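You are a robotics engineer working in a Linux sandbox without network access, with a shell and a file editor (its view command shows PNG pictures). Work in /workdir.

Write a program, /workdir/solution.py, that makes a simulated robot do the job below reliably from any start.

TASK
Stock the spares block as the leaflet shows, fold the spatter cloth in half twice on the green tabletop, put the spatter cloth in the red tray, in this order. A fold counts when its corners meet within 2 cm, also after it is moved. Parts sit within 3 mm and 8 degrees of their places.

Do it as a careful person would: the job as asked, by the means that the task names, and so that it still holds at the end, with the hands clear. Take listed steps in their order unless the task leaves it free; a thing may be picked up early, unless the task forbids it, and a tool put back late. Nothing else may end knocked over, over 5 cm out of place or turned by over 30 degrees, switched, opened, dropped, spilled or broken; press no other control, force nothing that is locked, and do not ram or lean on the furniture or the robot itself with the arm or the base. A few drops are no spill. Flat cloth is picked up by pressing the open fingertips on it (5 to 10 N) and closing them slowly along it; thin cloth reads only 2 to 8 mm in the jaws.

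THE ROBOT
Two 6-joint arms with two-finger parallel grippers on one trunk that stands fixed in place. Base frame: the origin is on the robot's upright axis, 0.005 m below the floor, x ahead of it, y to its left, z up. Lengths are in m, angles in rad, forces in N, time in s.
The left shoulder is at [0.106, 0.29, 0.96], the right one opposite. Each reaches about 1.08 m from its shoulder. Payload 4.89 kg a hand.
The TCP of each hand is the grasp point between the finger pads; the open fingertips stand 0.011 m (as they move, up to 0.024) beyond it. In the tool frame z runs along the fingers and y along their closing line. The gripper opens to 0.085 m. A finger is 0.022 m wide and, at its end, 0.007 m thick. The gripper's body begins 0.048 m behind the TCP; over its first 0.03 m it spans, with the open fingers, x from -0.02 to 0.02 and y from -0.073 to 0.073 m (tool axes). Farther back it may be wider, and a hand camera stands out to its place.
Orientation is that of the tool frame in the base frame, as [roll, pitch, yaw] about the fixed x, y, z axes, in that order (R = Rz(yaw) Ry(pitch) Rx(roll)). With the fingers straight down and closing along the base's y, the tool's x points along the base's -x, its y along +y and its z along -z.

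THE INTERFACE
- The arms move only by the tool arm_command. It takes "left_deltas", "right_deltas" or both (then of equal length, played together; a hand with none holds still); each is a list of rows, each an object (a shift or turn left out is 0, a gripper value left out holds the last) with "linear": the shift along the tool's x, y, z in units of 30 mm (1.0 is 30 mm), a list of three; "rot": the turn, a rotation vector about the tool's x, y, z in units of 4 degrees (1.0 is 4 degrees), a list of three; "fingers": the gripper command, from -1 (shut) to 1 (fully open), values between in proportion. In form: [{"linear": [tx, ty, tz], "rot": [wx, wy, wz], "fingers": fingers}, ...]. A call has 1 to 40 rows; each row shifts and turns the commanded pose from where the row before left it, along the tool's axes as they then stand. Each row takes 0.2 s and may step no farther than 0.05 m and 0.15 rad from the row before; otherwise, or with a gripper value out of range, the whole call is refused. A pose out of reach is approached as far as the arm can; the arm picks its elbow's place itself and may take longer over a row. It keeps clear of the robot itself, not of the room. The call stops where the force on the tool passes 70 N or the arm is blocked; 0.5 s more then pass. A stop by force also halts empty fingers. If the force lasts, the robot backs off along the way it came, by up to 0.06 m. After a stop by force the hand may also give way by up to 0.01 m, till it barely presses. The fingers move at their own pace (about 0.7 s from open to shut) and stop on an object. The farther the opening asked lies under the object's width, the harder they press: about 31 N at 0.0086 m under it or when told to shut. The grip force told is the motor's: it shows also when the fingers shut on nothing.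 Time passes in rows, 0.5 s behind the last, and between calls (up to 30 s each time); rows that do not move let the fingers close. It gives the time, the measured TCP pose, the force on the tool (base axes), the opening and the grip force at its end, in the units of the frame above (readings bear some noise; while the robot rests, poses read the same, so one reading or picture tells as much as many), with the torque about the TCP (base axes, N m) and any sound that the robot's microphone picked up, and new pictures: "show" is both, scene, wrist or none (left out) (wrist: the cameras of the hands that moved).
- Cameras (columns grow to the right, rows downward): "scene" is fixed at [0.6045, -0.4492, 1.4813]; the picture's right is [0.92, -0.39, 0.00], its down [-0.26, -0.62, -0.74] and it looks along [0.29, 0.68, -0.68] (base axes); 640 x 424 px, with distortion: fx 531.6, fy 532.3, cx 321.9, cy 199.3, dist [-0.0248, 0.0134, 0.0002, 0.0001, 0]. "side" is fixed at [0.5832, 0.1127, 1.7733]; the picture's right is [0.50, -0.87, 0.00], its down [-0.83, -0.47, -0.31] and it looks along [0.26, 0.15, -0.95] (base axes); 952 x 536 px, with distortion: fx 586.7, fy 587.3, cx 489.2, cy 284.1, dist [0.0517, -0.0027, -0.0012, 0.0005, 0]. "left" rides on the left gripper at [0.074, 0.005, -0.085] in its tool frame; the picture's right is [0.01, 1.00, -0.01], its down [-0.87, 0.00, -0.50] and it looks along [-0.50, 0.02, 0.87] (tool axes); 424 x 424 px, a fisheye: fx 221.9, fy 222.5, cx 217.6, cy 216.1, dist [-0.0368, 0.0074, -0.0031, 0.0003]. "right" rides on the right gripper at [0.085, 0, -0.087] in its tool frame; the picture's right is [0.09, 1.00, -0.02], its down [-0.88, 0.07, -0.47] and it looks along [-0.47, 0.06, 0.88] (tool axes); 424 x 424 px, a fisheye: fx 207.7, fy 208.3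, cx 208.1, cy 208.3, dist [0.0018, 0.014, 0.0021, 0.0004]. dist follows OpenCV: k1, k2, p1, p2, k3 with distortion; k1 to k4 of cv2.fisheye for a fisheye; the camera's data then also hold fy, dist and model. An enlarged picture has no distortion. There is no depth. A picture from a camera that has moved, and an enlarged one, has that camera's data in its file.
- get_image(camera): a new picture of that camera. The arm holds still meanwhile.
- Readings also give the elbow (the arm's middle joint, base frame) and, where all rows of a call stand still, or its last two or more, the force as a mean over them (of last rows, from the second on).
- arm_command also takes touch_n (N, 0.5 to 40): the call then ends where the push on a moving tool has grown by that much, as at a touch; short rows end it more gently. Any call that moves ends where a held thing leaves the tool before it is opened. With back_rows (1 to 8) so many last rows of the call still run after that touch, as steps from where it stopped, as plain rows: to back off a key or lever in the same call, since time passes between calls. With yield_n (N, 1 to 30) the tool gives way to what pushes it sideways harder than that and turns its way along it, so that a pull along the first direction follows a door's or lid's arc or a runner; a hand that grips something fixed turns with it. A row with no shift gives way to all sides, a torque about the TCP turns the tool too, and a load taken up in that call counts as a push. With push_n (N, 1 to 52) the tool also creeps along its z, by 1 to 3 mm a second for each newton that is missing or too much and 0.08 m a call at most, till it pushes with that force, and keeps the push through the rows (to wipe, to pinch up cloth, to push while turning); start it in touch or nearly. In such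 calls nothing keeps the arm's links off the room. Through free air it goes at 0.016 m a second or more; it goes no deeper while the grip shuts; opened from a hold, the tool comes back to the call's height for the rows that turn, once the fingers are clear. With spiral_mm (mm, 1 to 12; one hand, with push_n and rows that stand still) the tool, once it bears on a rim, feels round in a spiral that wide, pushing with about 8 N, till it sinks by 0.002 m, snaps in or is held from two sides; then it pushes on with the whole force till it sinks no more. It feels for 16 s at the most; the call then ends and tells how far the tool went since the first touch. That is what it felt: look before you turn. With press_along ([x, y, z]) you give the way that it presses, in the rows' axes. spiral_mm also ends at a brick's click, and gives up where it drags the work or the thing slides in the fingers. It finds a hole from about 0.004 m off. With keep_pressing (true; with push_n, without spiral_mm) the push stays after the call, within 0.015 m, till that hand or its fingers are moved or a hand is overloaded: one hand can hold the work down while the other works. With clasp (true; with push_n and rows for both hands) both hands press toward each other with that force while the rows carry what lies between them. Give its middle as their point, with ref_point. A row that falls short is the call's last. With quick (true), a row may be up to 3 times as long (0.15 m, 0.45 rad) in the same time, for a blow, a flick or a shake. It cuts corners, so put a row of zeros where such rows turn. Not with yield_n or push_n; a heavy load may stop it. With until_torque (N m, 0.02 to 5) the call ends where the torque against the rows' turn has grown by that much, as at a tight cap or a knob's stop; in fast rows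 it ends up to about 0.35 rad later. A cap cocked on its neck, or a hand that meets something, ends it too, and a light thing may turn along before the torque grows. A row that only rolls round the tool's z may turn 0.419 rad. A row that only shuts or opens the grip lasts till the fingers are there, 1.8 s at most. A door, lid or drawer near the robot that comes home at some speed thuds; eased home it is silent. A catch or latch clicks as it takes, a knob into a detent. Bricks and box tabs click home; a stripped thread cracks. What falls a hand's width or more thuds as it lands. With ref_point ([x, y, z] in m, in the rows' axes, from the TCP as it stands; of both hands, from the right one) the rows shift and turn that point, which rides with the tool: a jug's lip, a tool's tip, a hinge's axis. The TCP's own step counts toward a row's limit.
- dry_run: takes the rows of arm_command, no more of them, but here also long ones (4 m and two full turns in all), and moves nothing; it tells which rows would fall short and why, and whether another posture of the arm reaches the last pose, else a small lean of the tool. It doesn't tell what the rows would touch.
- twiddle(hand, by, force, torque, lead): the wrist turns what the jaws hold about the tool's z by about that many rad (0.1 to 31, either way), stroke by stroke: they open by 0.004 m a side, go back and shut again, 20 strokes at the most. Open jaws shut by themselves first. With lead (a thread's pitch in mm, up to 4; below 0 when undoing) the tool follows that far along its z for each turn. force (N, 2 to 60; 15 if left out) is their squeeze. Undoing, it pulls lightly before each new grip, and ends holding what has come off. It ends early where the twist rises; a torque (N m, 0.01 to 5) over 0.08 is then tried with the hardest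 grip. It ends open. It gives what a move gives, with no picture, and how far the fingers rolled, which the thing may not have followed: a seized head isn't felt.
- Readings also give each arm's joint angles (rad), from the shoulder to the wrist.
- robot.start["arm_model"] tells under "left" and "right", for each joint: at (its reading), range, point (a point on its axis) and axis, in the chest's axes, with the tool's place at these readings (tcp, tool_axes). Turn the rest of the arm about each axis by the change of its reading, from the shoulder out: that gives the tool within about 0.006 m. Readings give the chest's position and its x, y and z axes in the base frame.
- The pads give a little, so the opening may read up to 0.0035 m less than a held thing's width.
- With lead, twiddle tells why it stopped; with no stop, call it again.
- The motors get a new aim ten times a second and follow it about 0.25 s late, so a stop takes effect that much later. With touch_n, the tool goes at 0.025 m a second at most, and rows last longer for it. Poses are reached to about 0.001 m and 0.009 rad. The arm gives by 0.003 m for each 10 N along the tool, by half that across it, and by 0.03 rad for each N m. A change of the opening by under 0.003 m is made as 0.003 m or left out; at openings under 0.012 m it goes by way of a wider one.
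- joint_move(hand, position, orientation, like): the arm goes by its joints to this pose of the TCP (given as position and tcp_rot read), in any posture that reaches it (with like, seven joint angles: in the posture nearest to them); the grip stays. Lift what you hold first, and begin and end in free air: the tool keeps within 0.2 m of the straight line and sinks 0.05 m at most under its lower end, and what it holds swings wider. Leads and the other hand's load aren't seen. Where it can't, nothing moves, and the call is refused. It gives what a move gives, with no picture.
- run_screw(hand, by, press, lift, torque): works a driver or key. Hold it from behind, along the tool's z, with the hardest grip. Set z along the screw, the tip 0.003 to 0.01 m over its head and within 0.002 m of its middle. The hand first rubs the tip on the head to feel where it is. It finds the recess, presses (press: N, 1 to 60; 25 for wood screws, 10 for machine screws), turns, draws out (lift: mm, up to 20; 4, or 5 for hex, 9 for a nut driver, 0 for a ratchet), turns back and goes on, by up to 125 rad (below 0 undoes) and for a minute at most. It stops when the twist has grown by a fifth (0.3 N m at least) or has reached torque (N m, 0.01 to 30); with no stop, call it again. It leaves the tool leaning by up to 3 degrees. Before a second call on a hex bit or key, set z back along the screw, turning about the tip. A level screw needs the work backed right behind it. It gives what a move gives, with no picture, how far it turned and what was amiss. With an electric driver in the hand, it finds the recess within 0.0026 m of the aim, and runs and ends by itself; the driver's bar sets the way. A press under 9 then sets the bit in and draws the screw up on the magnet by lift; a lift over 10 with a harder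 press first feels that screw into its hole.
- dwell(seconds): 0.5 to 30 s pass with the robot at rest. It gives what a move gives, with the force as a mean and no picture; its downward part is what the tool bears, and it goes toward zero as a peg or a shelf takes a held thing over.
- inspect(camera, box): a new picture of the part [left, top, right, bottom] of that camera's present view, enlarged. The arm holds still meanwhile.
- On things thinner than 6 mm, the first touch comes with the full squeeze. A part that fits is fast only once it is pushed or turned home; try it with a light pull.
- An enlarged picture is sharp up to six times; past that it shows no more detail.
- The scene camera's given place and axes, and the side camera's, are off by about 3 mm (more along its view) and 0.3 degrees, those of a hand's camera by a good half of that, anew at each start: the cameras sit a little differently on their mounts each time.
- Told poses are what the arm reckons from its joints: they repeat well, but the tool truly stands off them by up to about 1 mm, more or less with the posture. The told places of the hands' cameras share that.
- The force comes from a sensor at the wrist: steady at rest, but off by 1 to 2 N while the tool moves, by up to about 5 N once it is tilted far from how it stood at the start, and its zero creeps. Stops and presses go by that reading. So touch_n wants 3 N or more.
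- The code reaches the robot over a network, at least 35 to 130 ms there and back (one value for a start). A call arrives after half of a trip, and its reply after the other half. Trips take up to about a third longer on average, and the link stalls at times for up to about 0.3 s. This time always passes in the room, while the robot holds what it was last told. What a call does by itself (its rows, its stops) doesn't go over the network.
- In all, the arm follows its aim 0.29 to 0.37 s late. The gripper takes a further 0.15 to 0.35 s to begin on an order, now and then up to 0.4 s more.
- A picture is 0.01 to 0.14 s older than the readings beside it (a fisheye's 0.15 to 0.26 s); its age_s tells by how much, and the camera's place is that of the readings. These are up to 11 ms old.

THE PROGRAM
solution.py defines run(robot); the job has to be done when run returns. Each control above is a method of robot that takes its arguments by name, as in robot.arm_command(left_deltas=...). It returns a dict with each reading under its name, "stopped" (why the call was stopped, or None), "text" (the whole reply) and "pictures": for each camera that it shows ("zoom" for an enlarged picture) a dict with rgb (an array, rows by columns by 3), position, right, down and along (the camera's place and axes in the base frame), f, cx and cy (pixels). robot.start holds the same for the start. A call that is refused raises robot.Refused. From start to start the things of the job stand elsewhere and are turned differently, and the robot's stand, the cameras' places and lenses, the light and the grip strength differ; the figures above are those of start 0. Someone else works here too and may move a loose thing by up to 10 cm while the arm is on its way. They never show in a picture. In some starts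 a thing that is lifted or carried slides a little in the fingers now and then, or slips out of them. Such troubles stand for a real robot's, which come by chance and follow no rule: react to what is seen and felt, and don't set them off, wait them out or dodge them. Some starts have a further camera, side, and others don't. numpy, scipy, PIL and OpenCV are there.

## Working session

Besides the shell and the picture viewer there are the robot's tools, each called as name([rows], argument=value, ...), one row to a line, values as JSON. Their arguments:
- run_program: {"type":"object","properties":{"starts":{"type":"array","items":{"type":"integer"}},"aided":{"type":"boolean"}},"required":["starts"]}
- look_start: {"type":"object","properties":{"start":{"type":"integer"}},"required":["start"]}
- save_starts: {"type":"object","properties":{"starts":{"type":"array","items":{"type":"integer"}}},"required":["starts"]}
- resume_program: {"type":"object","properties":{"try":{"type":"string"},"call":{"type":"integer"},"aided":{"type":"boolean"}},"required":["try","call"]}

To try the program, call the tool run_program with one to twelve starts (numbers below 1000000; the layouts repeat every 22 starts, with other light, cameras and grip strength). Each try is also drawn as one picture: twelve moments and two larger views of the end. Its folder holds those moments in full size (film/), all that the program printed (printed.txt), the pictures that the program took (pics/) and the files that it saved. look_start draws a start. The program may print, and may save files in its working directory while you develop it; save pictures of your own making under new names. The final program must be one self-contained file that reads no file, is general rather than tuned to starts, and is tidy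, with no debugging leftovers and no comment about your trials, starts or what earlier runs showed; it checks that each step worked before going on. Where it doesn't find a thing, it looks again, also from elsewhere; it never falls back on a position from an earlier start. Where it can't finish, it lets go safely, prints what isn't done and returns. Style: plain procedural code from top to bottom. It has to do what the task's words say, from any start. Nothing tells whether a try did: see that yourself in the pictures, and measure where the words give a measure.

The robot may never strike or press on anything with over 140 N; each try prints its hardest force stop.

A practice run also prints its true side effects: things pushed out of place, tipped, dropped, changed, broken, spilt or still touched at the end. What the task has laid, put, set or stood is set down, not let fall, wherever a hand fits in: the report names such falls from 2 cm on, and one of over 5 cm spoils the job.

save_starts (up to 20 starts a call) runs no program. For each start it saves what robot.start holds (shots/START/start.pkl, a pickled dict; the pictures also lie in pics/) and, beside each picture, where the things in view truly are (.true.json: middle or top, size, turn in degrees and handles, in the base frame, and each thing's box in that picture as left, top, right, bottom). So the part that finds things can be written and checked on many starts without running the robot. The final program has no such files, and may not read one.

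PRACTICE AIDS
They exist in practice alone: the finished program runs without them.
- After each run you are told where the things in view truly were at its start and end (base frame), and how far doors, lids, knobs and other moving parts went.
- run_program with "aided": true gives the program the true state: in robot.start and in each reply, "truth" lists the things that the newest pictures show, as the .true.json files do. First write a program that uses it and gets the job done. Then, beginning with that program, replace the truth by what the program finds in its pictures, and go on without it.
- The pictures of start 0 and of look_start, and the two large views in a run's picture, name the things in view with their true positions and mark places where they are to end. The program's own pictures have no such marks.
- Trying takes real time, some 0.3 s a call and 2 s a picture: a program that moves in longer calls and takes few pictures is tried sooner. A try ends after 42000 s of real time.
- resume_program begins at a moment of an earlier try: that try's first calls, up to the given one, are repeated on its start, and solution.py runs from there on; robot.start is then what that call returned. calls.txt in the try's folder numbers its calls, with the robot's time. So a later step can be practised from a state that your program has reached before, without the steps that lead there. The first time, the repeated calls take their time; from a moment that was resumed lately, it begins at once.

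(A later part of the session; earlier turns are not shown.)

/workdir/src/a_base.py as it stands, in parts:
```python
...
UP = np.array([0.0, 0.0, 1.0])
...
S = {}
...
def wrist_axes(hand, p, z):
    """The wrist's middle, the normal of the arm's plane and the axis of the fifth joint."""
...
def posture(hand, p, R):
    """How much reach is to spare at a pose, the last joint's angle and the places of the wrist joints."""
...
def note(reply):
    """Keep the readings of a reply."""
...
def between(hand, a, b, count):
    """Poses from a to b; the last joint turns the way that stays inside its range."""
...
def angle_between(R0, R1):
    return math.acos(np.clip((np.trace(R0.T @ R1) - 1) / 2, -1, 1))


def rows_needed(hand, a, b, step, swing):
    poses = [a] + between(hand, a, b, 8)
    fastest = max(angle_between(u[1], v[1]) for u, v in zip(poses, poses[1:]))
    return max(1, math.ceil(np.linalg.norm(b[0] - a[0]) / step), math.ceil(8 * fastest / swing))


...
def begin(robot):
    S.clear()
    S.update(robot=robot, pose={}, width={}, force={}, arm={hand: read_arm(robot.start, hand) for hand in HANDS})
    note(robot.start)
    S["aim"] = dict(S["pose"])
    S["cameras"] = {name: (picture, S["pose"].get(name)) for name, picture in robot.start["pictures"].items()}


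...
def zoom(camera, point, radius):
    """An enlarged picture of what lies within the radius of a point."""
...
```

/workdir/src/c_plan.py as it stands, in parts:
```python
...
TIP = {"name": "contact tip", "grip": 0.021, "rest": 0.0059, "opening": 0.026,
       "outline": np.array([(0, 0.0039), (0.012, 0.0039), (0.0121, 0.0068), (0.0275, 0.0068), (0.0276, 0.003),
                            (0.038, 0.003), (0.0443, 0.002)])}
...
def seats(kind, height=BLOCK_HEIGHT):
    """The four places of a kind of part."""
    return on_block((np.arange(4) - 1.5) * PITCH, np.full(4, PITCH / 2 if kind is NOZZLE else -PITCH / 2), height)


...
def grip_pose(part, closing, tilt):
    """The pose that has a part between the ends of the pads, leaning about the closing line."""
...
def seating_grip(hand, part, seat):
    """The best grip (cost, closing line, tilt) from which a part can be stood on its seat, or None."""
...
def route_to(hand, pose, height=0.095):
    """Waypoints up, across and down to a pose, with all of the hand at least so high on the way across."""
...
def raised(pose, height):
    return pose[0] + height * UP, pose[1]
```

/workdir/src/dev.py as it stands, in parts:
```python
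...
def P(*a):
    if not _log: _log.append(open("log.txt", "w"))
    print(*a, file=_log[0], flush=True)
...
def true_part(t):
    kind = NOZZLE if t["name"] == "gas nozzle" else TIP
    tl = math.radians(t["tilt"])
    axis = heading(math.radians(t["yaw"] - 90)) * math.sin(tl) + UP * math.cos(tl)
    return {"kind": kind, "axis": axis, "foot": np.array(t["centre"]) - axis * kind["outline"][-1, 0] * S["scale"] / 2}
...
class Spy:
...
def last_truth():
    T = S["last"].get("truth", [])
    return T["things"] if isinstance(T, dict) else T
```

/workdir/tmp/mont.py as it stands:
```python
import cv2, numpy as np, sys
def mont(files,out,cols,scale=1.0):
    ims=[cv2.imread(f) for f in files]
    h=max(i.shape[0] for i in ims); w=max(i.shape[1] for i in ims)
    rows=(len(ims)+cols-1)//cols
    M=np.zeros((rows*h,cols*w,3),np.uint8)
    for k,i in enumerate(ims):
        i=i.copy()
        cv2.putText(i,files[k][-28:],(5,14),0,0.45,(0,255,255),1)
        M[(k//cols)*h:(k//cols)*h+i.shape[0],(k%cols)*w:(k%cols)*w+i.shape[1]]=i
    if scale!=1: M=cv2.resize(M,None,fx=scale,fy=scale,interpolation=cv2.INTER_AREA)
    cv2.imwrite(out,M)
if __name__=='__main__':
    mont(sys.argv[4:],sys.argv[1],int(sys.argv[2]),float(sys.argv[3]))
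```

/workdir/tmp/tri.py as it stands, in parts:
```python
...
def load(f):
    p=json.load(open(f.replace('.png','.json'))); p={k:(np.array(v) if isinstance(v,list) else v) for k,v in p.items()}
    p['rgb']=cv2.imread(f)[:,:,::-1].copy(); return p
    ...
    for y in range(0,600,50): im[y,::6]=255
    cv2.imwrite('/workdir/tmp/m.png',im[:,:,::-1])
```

resume_program(try="018_start0", call=72, aided=true)

```text
start 0: the program ran to its end; ended at 154 s after 31 calls; force stops 5, the hardest at 70 N; side effects: the hand isn't clear of kit tip0; picture: runs/019_start0/film.png
truly, at the start (base frame, m): spares block middle [0.782, 0.428, 0.768], turned -89.0 degrees; gas nozzle middle [0.697, 0.427, 0.77], turned 29.0 degrees; contact tip middle [0.712, 0.316, 0.751], turned 72.0 degrees; gas nozzle middle [0.663, 0.437, 0.77], turned 27.0 degrees; contact tip middle [0.703, 0.269, 0.751], turned 111.0 degrees; gas nozzle middle [0.666, 0.379, 0.77], turned 136.0 degrees; contact tip middle [0.897, 0.223, 0.751], turned 66.0 degrees; gas nozzle middle [0.701, 0.361, 0.77], turned 2.0 degrees; contact tip middle [0.778, 0.238, 0.751], turned 54.0 degrees; spatter cloth middle [0.795, 0.078, 0.746], its own corners [[0.662, 0.23, 0.746], [0.636, -0.047, 0.747], [0.929, -0.058, 0.746], [0.948, 0.186, 0.746]], 96% lying open; green tabletop top [0.943, -0.328, 0.745], turned -93.0 degrees; red tray top [0.978, 0.371, 0.749], turned -94.0 degrees; black paint tin middle [0.504, 0.686, 0.805], turned 22.0 degrees; blue work t-shirt middle [0.759, -0.35, 0.767], its own corners (two of the hem, then the upper outer ends) [[0.843, -0.156, 0.746], [0.759, -0.292, 0.746], [0.872, -0.389, 0.757], [0.841, -0.227, 0.761]], the middle of its top edge [0.765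, -0.512, 0.786], 23% lying open; jig star knob middle [0.448, 0.794, 0.756], turned 154.0 degrees; flanged bronze bush middle [0.562, 0.801, 0.757], turned 23.0 degrees
truly, at the end (base frame, m): spares block middle [0.782, 0.428, 0.768], turned -89.0 degrees; gas nozzle middle [0.801, 0.49, 0.794], turned 113.0 degrees; contact tip middle [0.763, 0.366, 0.779], turned 151.0 degrees; gas nozzle middle [0.802, 0.449, 0.794], turned 113.0 degrees; contact tip middle [0.703, 0.269, 0.751], turned 111.0 degrees; gas nozzle middle [0.803, 0.408, 0.794], turned 164.0 degrees; contact tip middle [0.897, 0.223, 0.751], turned 66.0 degrees; gas nozzle middle [0.804, 0.367, 0.794], turned 82.0 degrees; contact tip middle [0.778, 0.238, 0.751], turned 54.0 degrees; spatter cloth middle [0.795, 0.078, 0.746], its own corners [[0.662, 0.23, 0.746], [0.636, -0.047, 0.747], [0.929, -0.058, 0.746], [0.948, 0.186, 0.746]], 96% lying open; green tabletop top [0.943, -0.328, 0.745], turned -93.0 degrees; red tray top [0.978, 0.371, 0.749], turned -94.0 degrees; red tray middle [0.978, 0.371, 0.763], turned -94.0 degrees; water bottle middle [0.869, 0.695, 0.881], turned -29.0 degrees; black paint tin middle [0.504, 0.686, 0.805], turned 22.0 degrees
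```

```bash
cd /workdir && cat $(./last)/log.txt
```

```text
[0.3, 0, 0] [-0.1  0.   0.1] [ 0.1  0.5 -0.6] [-0.11, -0.01, -0.04] 0.0137 31.4 
[0.3, 0, 0] [-0.1  0.   0.1] [-0.1  0.4 -0.4] [-0.1, -0.04, -0.04] 0.0137 31.1 
[-0.3, 0, 0] [-0.1  0.   0.1] [-0.2  0.5 -0.3] [-0.12, -0.04, -0.04] 0.0137 30.8 
[-0.3, 0, 0] [-0.1  0.   0.1] [-0.2  0.5 -0.4] [-0.11, -0.05, -0.04] 0.0137 31.1 
[0, -0.3, 0] [-0.1  0.   0.1] [ 0.3  0.7 -0.3] [-0.14, 0.03, -0.04] 0.0137 30.7 
[0, -0.3, 0] [-0.5 -0.9  0.1] [-0.2  0.7 -0.9] [-0.15, -0.06, -0.05] 0.0137 31.1 
[0, -0.3, 0] [-0.5 -0.8  0.1] [-0.2  0.7 -0.9] [-0.14, -0.05, -0.05] 0.0137 30.8 
0 [-0.3 -0.9 -0.9] [ 0.2  0.5 -0.2] [-0.08, -0.08, -0.05] 0.0137 30.5 
1 [-0.4 -0.7 -2.2] [ 0.6  0.2 -0.5] [-0.07, 0.03, -0.03] 0.0137 30.2 
2 [-0.4 -0.7 -3.1] [-0.1  0.3 -0.7] [-0.07, -0.04, -0.03] 0.0137 31.1 
3 [-0.3 -0.7 -4.2] [-0.3  0.3 -0.7] [-0.08, -0.07, -0.04] 0.0137 30.8 
4 [-0.1 -0.6 -5.3] [0.  0.6 0.1] [-0.14, 0.0, -0.04] 0.0137 30.9 
5 [-0.3 -0.7 -6.3] [-0.5  0.7  0.1] [-0.16, -0.06, -0.05] 0.0137 30.9 
6 [ 0.6 -0.8 -7.3] [-0.9  1.8  0. ] [-0.14, -0.04, -0.04] 0.0137 30.6 
7 [ 0.6 -0.7 -8.6] [0.2 0.8 0. ] [-0.11, 0.04, -0.03] 0.0137 30.9 
8 [ 0.6 -0.6 -9.7] [-0.6  1.   0.4] [-0.19, -0.03, -0.05] 0.0137 31.0 
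9 [  0.6  -0.7 -10.8] [-0.8  1.  -0.2] [-0.18, -0.07, -0.05] 0.0137 30.9 
  STOP 18 ['step'] stopped in row 2 (left hand): the force on the tool passed its limit at 70 N (the readings are from after the stop); the commanded pose is now the measured one
10 [  0.4  -0.8 -10.6] [ 0.1  0.7 -0.7] [-0.12, -0.01, -0.05] 0.0137 30.5 : the force on the tool passed its limit at 70 N (the readings
time_s: 138.3
left_position: [0.7536, 0.3598, 0.7948]
left_tcp_rot: [-3.142, -0.251, 0.522]
left_ft_force: [0.1, 0.7, -0.7]
left_moment: [-0.12, -0.01, -0.05]
left_width: 0.0137
left_gripper_force: 30.5
left_joint angles: [-0.068, 0.677, 0.0, 1.705, 2.609, 1.679, -2.7]
left_elbow: [0.326, 0.431, 1.2
up [ 0.2 -0.6 -8.7] [-0.2  0.8 -1. ] [-0.13, -0.06, -0.06] 0.0137 30.8 
up [ 0.4 -0.7 -6.7] [ 1.2  1.2 -1. ] [-0.2, 0.14, -0.05] 0.0137 30.9 
up [ 0.4 -0.6 -4.7] [-0.2  0.9  0. ] [-0.17, -0.02, -0.07] 0.0137 31.0 
  STOP 22 ['step'] stopped in row 17 (left hand): the force on the tool passed its limit at 70 N (the readings are from after the stop); the commanded pose is now the measured one
('down', 0.5) [ -0.7  -1.1 -10.4] [ 3.1  2.5 -3.9] [0.72, 0.02, 0.18] 0.0137 30.9 ): the force on the tool passed its limit at 70 N (the reading
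up [ 0.  -0.5 -6. ] [-0.1  0.7 -0.4] [-0.14, -0.01, -0.05] 0.0137 30.9 
  STOP 24 ['step'] stopped in row 6 (left hand): the force on the tool passed its limit at 70 N (the readings are from after the stop); the commanded pose is now the measured one
('down', 1.5) [-0.6 -0.5 -9.6] [0.3 1.1 0.7] [-0.19, 0.02, -0.04] 0.0137 31.0 : the force on the tool passed its limit at 70 N (the readings
  STOP 25 ['step'] stopped in row 2 (left hand): the force on the tool passed its limit at 70 N (the readings are from after the stop); the commanded pose is now the measured one
up [ -0.8  -0.9 -10.4] [-0.1  0.4  1.1] [-0.12, -0.01, -0.04] 0.0133 30.7 : the force on the tool passed its limit at 70 N (the readings
('down', 3) [ -0.4  -0.5 -10.8] [-7.9 -0.3 14.8] [-0.37, 0.22, -0.2] 0.0115 30.6 : the force on the tool changed by as much as was asked; the c
  STOP 27 ['step'] stopped in row 2 (left hand): the force on the tool passed its limit at 70 N (the readings are from after the stop); the commanded pose is now the measured one
up [ -0.7  -1.2 -10.6] [-1.8  0.5  2.3] [-0.06, 0.44, 0.03] 0.0115 31.4 : the force on the tool passed its limit at 70 N (the readings
[{'name': 'spares block', 'centre': [0.782, 0.428, 0.768], 'size': [0.165, 0.073, 0.046], 'yaw': -89.0, 'tilt': 0, 'foot_top_z': [0.745, 0.791]}, {'name': 'contact tip', 'centre': [0.763, 0.365, 0.78], 'size': [0.014, 0.012, 0.044], 'yaw': 151.0, 'tilt': 3, 'foot_top_z': [0.757, 0.802]}, {'name': 'contact tip', 'centre': [0.703, 0.269, 0.751], 'size': [0.014, 0.012, 0.044], 'yaw': 111.0, 'tilt': 90, 'foot_top_z': [0.745, 0.757]}, {'name': 'contact tip', 'centre': [0.897, 0.223, 0.751], 'size': [0.014, 0.012, 0.044], 'yaw': 66.0, 'tilt': 90, 'foot_top_z': [0.745, 0.757]}, {'name': 'contact tip', 'centre': [0.778, 0.238, 0.751],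 'size': [0.014, 0.012, 0.044], 'yaw': 54.0, 'tilt': 90, 'foot_top_z': [0.745, 0.757]}]
[{'name': 'spares block', 'centre': [0.782, 0.428, 0.768], 'size': [0.165, 0.073, 0.046], 'yaw': -89.0, 'tilt': 0, 'foot_top_z': [0.745, 0.791]}, {'name': 'contact tip', 'centre': [0.763, 0.366, 0.779], 'size': [0.014, 0.012, 0.044], 'yaw': 151.0, 'tilt': 0, 'foot_top_z': [0.757, 0.801]}, {'name': 'contact tip', 'centre': [0.703, 0.269, 0.751], 'size': [0.014, 0.012, 0.044], 'yaw': 111.0, 'tilt': 90, 'foot_top_z': [0.745, 0.757]}, {'name': 'contact tip', 'centre': [0.897, 0.223, 0.751], 'size': [0.014, 0.012, 0.044], 'yaw': 66.0, 'tilt': 90, 'foot_top_z': [0.745, 0.757]}, {'name': 'contact tip', 'centre': [0.778, 0.238, 0.751], 'size': [0.014, 0.012, 0.044], 'yaw': 54.0, 'tilt': 90, 'foot_top_z': [0.745, 0.757]}]
```

```bash
cd /workdir && cat > src/x12.py <<'E'

def run(robot):
    begin(Spy(robot)); S["scale"] = 1
    h = "left"
    p0, R = S["aim"][h]
    def show(tag, r):
        P(tag, (S["pose"][h][0] - p0) * 1000, S["force"][h], S["width"][h], (r["stopped"] or "")[48:80])
    def step(d, **k):
        return note(S["robot"].arm_command(left_deltas=[{"linear": (R.T @ np.array(x) / 30).tolist()} for x in d], **k))
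    def fing(o): note(S["robot"].arm_command(left_deltas=[{"fingers": 2 * o / 85 - 1}]))
    show("in", step([[0, 0, -1]] * 6))
    fing(23)
    zoom(h, S["pose"][h][0] + R[:, 2] * 0.025, 0.025)
    P([t["foot_top_z"] for t in last_truth() if t["name"] in ("contact tip",)][0])
    show("in", step([[0, 0, -1]]))
    fing(0)
    show("up", step([[0, 0, 1.0]] * 5))
    for v in (0.5, 1.5, 3):
        show(("down", v), step([[0, 0, -v]] * int(9 / v), touch_n=3))
        show("up", step([[0, 0, 1.0]] * 5))
    show("push", step([[0, 0, 0]] * 2, push_n=8, spiral_mm=3, press_along=(R.T @ -UP).tolist()))
    fing(23)
    show("up", step([[0, 0, 1.0]] * 2))
    for v in (0.5, 1.5, 3):
        show(("open down", v), step([[0, 0, -v]] * int(12 / v), touch_n=3))
        show("up", step([[0, 0, 1.0]] * 5))
    step([[0, 0, 10.0]] * 4)
    p0 = S["pose"][h][0]
    # hysteresis: come back along the same way with small offsets
    for dx in (0, 0, 0, .2, .2, .2, .2, .2, .2):
        r = step([[3, 0, 5], [-3 + dx, 0, 0], [0, 0, -5]]); P(dx, (S["pose"][h][0] - p0) * 1000)
    for dy in (.2, .2, .2, .2, .2, .2):
        r = step([[0, 3, 5], [0, -3 + dy, 0], [0, 0, -5]]); P(dy, (S["pose"][h][0] - p0) * 1000)
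E
cat src/a_base.py src/c_plan.py src/dev.py src/x12.py > solution.py
```

```text
(no output)
```

resume_program(try="018_start0", call=72, aided=true)

```text
start 0: the program ran to its end; ended at 185 s after 38 calls; force stops 0; side effects: none; picture: runs/020_start0/film.png
truly, at the start (base frame, m): spares block middle [0.782, 0.428, 0.768], turned -89.0 degrees; gas nozzle middle [0.697, 0.427, 0.77], turned 29.0 degrees; contact tip middle [0.712, 0.316, 0.751], turned 72.0 degrees; gas nozzle middle [0.663, 0.437, 0.77], turned 27.0 degrees; contact tip middle [0.703, 0.269, 0.751], turned 111.0 degrees; gas nozzle middle [0.666, 0.379, 0.77], turned 136.0 degrees; contact tip middle [0.897, 0.223, 0.751], turned 66.0 degrees; gas nozzle middle [0.701, 0.361, 0.77], turned 2.0 degrees; contact tip middle [0.778, 0.238, 0.751], turned 54.0 degrees; spatter cloth middle [0.795, 0.078, 0.746], its own corners [[0.662, 0.23, 0.746], [0.636, -0.047, 0.747], [0.929, -0.058, 0.746], [0.948, 0.186, 0.746]], 96% lying open; green tabletop top [0.943, -0.328, 0.745], turned -93.0 degrees; red tray top [0.978, 0.371, 0.749], turned -94.0 degrees; black paint tin middle [0.504, 0.686, 0.805], turned 22.0 degrees; blue work t-shirt middle [0.759, -0.35, 0.767], its own corners (two of the hem, then the upper outer ends) [[0.843, -0.156, 0.746], [0.759, -0.292, 0.746], [0.872, -0.389, 0.757], [0.841, -0.227, 0.761]], the middle of its top edge [0.765, -0.512, 0.786], 23% lying open; jig star knob middle [0.448, 0.794, 0.756], turned 154.0 degrees; flanged bronze bush middle [0.562, 0.801, 0.757], turned 23.0 degrees
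truly, at the end (base frame, m): spares block middle [0.781, 0.427, 0.768], turned -89.0 degrees; gas nozzle middle [0.801, 0.489, 0.794], turned 112.0 degrees; contact tip middle [0.761, 0.365, 0.779], turned 150.0 degrees; gas nozzle middle [0.801, 0.448, 0.794], turned 112.0 degrees; contact tip middle [0.703, 0.269, 0.751], turned 111.0 degrees; gas nozzle middle [0.802, 0.407, 0.794], turned 164.0 degrees; contact tip middle [0.897, 0.223, 0.751], turned 66.0 degrees; gas nozzle middle [0.803, 0.366, 0.794], turned 82.0 degrees; contact tip middle [0.778, 0.238, 0.751], turned 54.0 degrees; spatter cloth middle [0.795, 0.078, 0.746], its own corners [[0.662, 0.23, 0.746], [0.636, -0.047, 0.747], [0.929, -0.058, 0.746], [0.948, 0.186, 0.746]], 96% lying open; green tabletop top [0.943, -0.328, 0.745], turned -93.0 degrees; red tray top [0.978, 0.371, 0.749], turned -94.0 degrees; red tray middle [0.978, 0.371, 0.763], turned -94.0 degrees; water bottle middle [0.869, 0.695, 0.881], turned -29.0 degrees; black paint tin middle [0.504, 0.686, 0.805], turned 22.0 degrees
```

```bash
cd /workdir && cat $(./last)/log.txt | cut -c1-150
```

```text
in [-0.2  0.2 -6.3] [ 0.7  0.5 -0.9] 0.0137 
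[0.757, 0.801]
in [ 0.1  0.1 -6.9] [0.6 0.7 0.2] 0.0233 
up [ 0.1  0.2 -2.3] [ 0.1 -0.4 -0.8] 0.0137 
('down', 0.5) [ 0.2  0.3 -7. ] [-1.1  0.4  0.7] 0.0137 tool changed by as much as was a
up [ 0.3  0.  -2.1] [-0.1  0.  -0.2] 0.0137 
('down', 1.5) [ 0.  -0.2 -7.2] [-0.1  0.7  0.4] 0.0137 ool changed by as much as was as
up [ 0.1 -0.1 -2.5] [ 0.3  0.9 -0.8] 0.0137 
('down', 3) [-0.1  0.1 -7. ] [ 0.   1.  -0.1] 0.0137 ool changed by as much as was as
up [-0.1 -0.1 -2.2] [ 3.1  0.1 -1.7] 0.0137 
  STOP 14 ['step'] stopped in row 2 (left hand): it sank and bears again, or is held from two sides; the commanded pose is now the measured one
push [-1.8 -1.  -8.6] [-0.1  0.1  1. ] 0.0115 again, or is held from two sides
up [-1.8 -1.  -6.6] [-0.3  0.5  0.2] 0.0229 
('open down', 0.5) [ -1.6  -0.9 -11. ] [-0.3  1.2  0.6] 0.0229 tool changed by as much as was a
up [-2.  -1.  -5.8] [ 0.3  0.3 -1.1] 0.0229 
('open down', 1.5) [ -1.9  -1.1 -10.9] [-0.3  0.1  0.1] 0.0229 ool changed by as much as was as
up [-2.2 -1.2 -6. ] [-0.3  1.  -0.2] 0.0229 
('open down', 3) [ -1.9  -1.3 -10.8] [-0.2  1.8  0.2] 0.0229 ool changed by as much as was as
up [-2.  -1.3 -5.8] [ 0.3  1.  -1. ] 0.0229 
0 [-0.2 -0.1  0.2]
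0 [ 0.6 -0.5 -0.2]
0 [ 0.3 -0.1 -0.2]
0.2 [ 0.4 -0.3 -0.1]
0.2 [ 0.5  0.3 -0.3]
0.2 [ 1.   0.1 -0.1]
0.2 [ 1.  -0.1  0.2]
0.2 [1.  0.2 0. ]
0.2 [1.2 0.1 0.2]
0.2 [ 1.6  0.8 -0.1]
0.2 [1.4 0.8 0. ]
0.2 [ 1.4  0.9 -0.2]
0.2 [1.6 1.5 0.1]
0.2 [1.4 1.4 0.4]
0.2 [ 1.5  1.3 -0.1]
```

```bash
cd /workdir
tail -5 runs/018_start12/calls.txt; cat > tmp/rec.py <<'E'
import pickle, cv2, numpy as np, glob
def recs(d):
    out=[]
    with open(d+'/rec.pkl','rb') as f:
        while True:
            try: r=pickle.load(f)
            except EOFError: break
            r['pic']['rgb']=cv2.imdecode(np.frombuffer(r['png'],np.uint8),1); r['run']=d.split('/')[-1]
            T=r['truth']; r['truth']=(T['things'] if isinstance(T,dict) else T) or []
            out.append(r)
    return out
def sheet(ims,cols,out='/workdir/tmp/m.png',labels=None,scale=1):
    h=max(i.shape[0] for i in ims); w=max(i.shape[1] for i in ims); rows=-(-len(ims)//cols)
    M=np.zeros((rows*h,cols*w,3),np.uint8)
    for k,i in enumerate(ims):
        if i.ndim==2: i=np.dstack([i]*3)
        i=np.ascontiguousarray(np.clip(i,0,255).astype(np.uint8)[:,:,::-1])
        if labels: cv2.putText(i,str(labels[k]),(3,int(12/scale)),0,0.4/scale,(0,255,255),max(1,int(1/scale)))
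        M[k//cols*h:k//cols*h+i.shape[0],k%cols*w:k%cols*w+i.shape[1]]=i
    if scale!=1: M=cv2.resize(M,None,fx=scale,fy=scale,interpolation=cv2.INTER_AREA)
    cv2.imwrite(out,M)
E
cd tmp && python3 - <<'E'
from rec import *
exec(''.join(open('/workdir/src/'+f).read() for f in ('a_base.py','c_plan.py','dev.py')))
R_=recs('/workdir/runs/018_start12'); r=R_[-1]; S.update(r['S']); part=r['tag'][1]
part['kind']=TIP; S['loose']=[part]
print([t for t in r['truth'] if 'tip' in t['name']], part)
t=[t for t in r['truth'] if 'tip' in t['name']][0]; part.update(true_part(t))
g=seating_grip('right',part,seats(TIP)[3]); print(g)
pose=grip_pose(part,*g[1:]); rt=route_to('right',raised(pose,.016))
for a,b in zip([S['aim']['right']]+rt,rt):
    n=rows_needed('right',a,b,.04,.13); ps=[a]+between('right',a,b,n)
    print(n,max(angle_between(u[1],v[1]) for u,v in zip(ps,ps[1:])),posture('right',*b)[:2], wrist_axes('right',b[0],b[1][:,2])[1]@b[1][:,2])
R0=recs('/workdir/runs/018_start0')
L=[r for r in R0+R_ if r['tag'][0] in('held',)][2:14]+[r for r in R_ if r['tag'][0] in('high','calib')]
sheet([r['pic']['rgb'] for r in L],5,labels=[(r['n'],r['tag'][0]) for r in L],scale=.7)
E
```

```text
128 237.4 s arm_command
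129 238.5 s arm_command
130 238.6 s inspect
131 242.1 s arm_command
132 250.8 s arm_command
[{'name': 'contact tip', 'centre': [0.89, -0.122, 0.771], 'size': [0.014, 0.012, 0.046], 'yaw': 92.0, 'tilt': 0, 'foot_top_z': [0.748, 0.793]}, {'name': 'contact tip', 'centre': [0.803, -0.092, 0.742], 'size': [0.014, 0.012, 0.046], 'yaw': -151.0, 'tilt': 90, 'foot_top_z': [0.736, 0.748]}, {'name': 'contact tip', 'centre': [0.932, -0.047, 0.771], 'size': [0.014, 0.012, 0.046], 'yaw': 58.0, 'tilt': 0, 'foot_top_z': [0.748, 0.793]}, {'name': 'contact tip', 'centre': [0.912, -0.085, 0.771], 'size': [0.014, 0.012, 0.046], 'yaw': 90.0, 'tilt': 0, 'foot_top_z': [0.748, 0.793]}] {'kind': {'name': 'contact tip', 'grip': 0.021, 'rest': 0.0059, 'opening': 0.026, 'outline': array([[0.    , 0.0039],
       [0.012 , 0.0039],
       [0.0121, 0.0068],
       [0.0275, 0.0068],
       [0.0276, 0.003 ],
       [0.038 , 0.003 ],
       [0.0443, 0.002 ]])}, 'axis': array([-0.4819,  0.8762,  0.    ]), 'foot': array([ 0.8134, -0.1115,  0.7421])}
(np.float64(0.6553756208967686), array([0.5  , 0.866, 0.   ]), 0)
2 0.0 (np.float64(0.09859326588864803), -1.8242952575159337) 0.0
21 0.12391774292988895 (np.float64(0.029316755169102482), 0.7157783148226099) 0.0
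2 0.0 (np.float64(0.04060063265092706), 0.7157783148226099) 0.0
```

View /workdir/tmp/m.png

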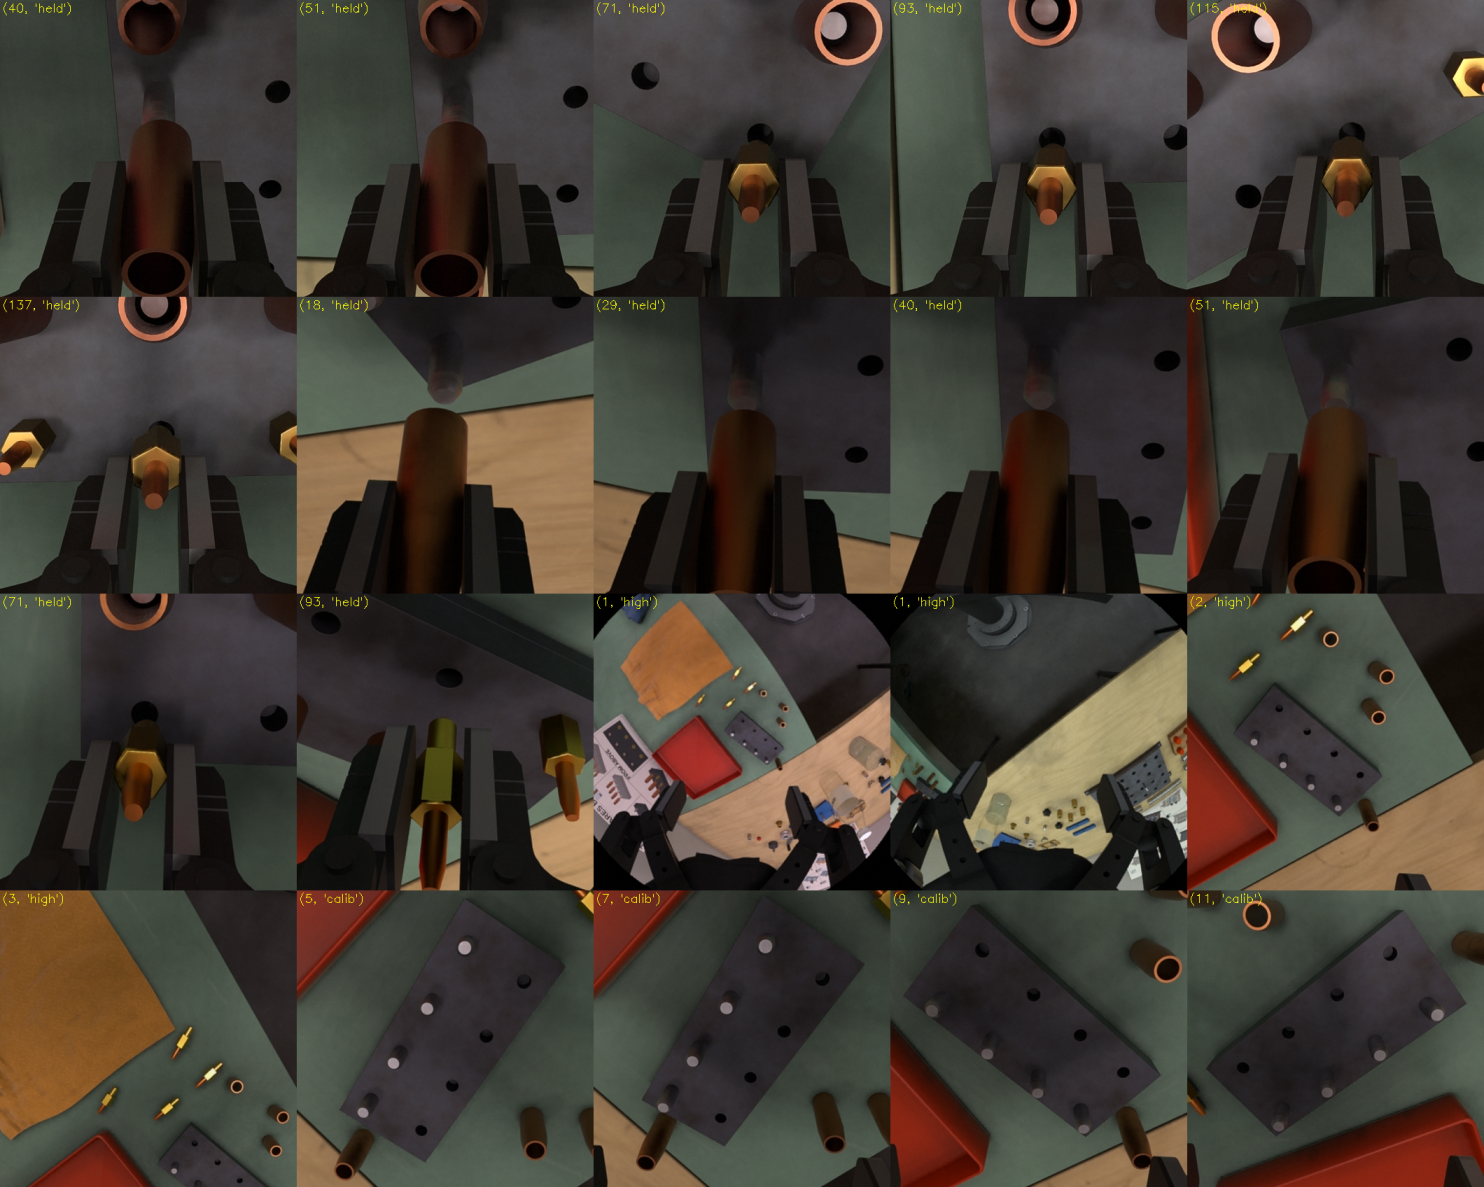

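```bash
cd /workdir/tmp && python3 - <<'E'
from rec import *
exec(''.join(open('/workdir/src/'+f).read() for f in ('a_base.py','c_plan.py','dev.py')))
R_=recs('/workdir/runs/018_start12'); r=R_[-1]; S.update(r['S']); part=r['tag'][1]
part['kind']=TIP; S['loose']=[part]
t=[t for t in r['truth'] if 'tip' in t['name']][1]; part.update(true_part(t))
g=seating_grip('right',part,seats(TIP)[3]); print(g)
pose=grip_pose(part,*g[1:]); rt=route_to('right',raised(pose,.016))+[raised(pose,-.005)]
for a,b in zip([S['aim']['right']]+rt,rt):
    n=rows_needed('right',a,b,.04,.13); ps=[a]+between('right',a,b,n)
    print(n,max(angle_between(u[1],v[1]) for u,v in zip(ps,ps[1:])),posture('right',*b)[:2], wrist_axes('right',b[0],b[1][:,2])[1]@b[1][:,2], b[0])
E
ls ../runs/018_start12/film | tail -3; python3 mont.py m.png 2 0.8 $(ls ../runs/018_start12/film/*.png | tail -2)
```

```text
(np.float64(1.437946720097222), array([-0.8746, -0.4848,  0.    ]), 1.32)
2 0.0 (np.float64(0.09859326588864803), -1.8242952575159337) 0.0 [ 0.803  -0.0925  0.8751]
12 0.1287862883900184 (np.float64(0.09770440674753811), -1.3619624065295841) -0.9673780647817228 [ 0.7954 -0.0783  0.8751]
3 0.0 (np.float64(0.08947769362173652), -1.3619624065295841) -0.9673780647817228 [ 0.7954 -0.0783  0.7706]
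1 0.0 (np.float64(0.08603064914758018), -1.3619624065295841) -0.9673780647817228 [ 0.7954 -0.0783  0.7496]
09_186s.png
10_224s.png
11_251s.png
```

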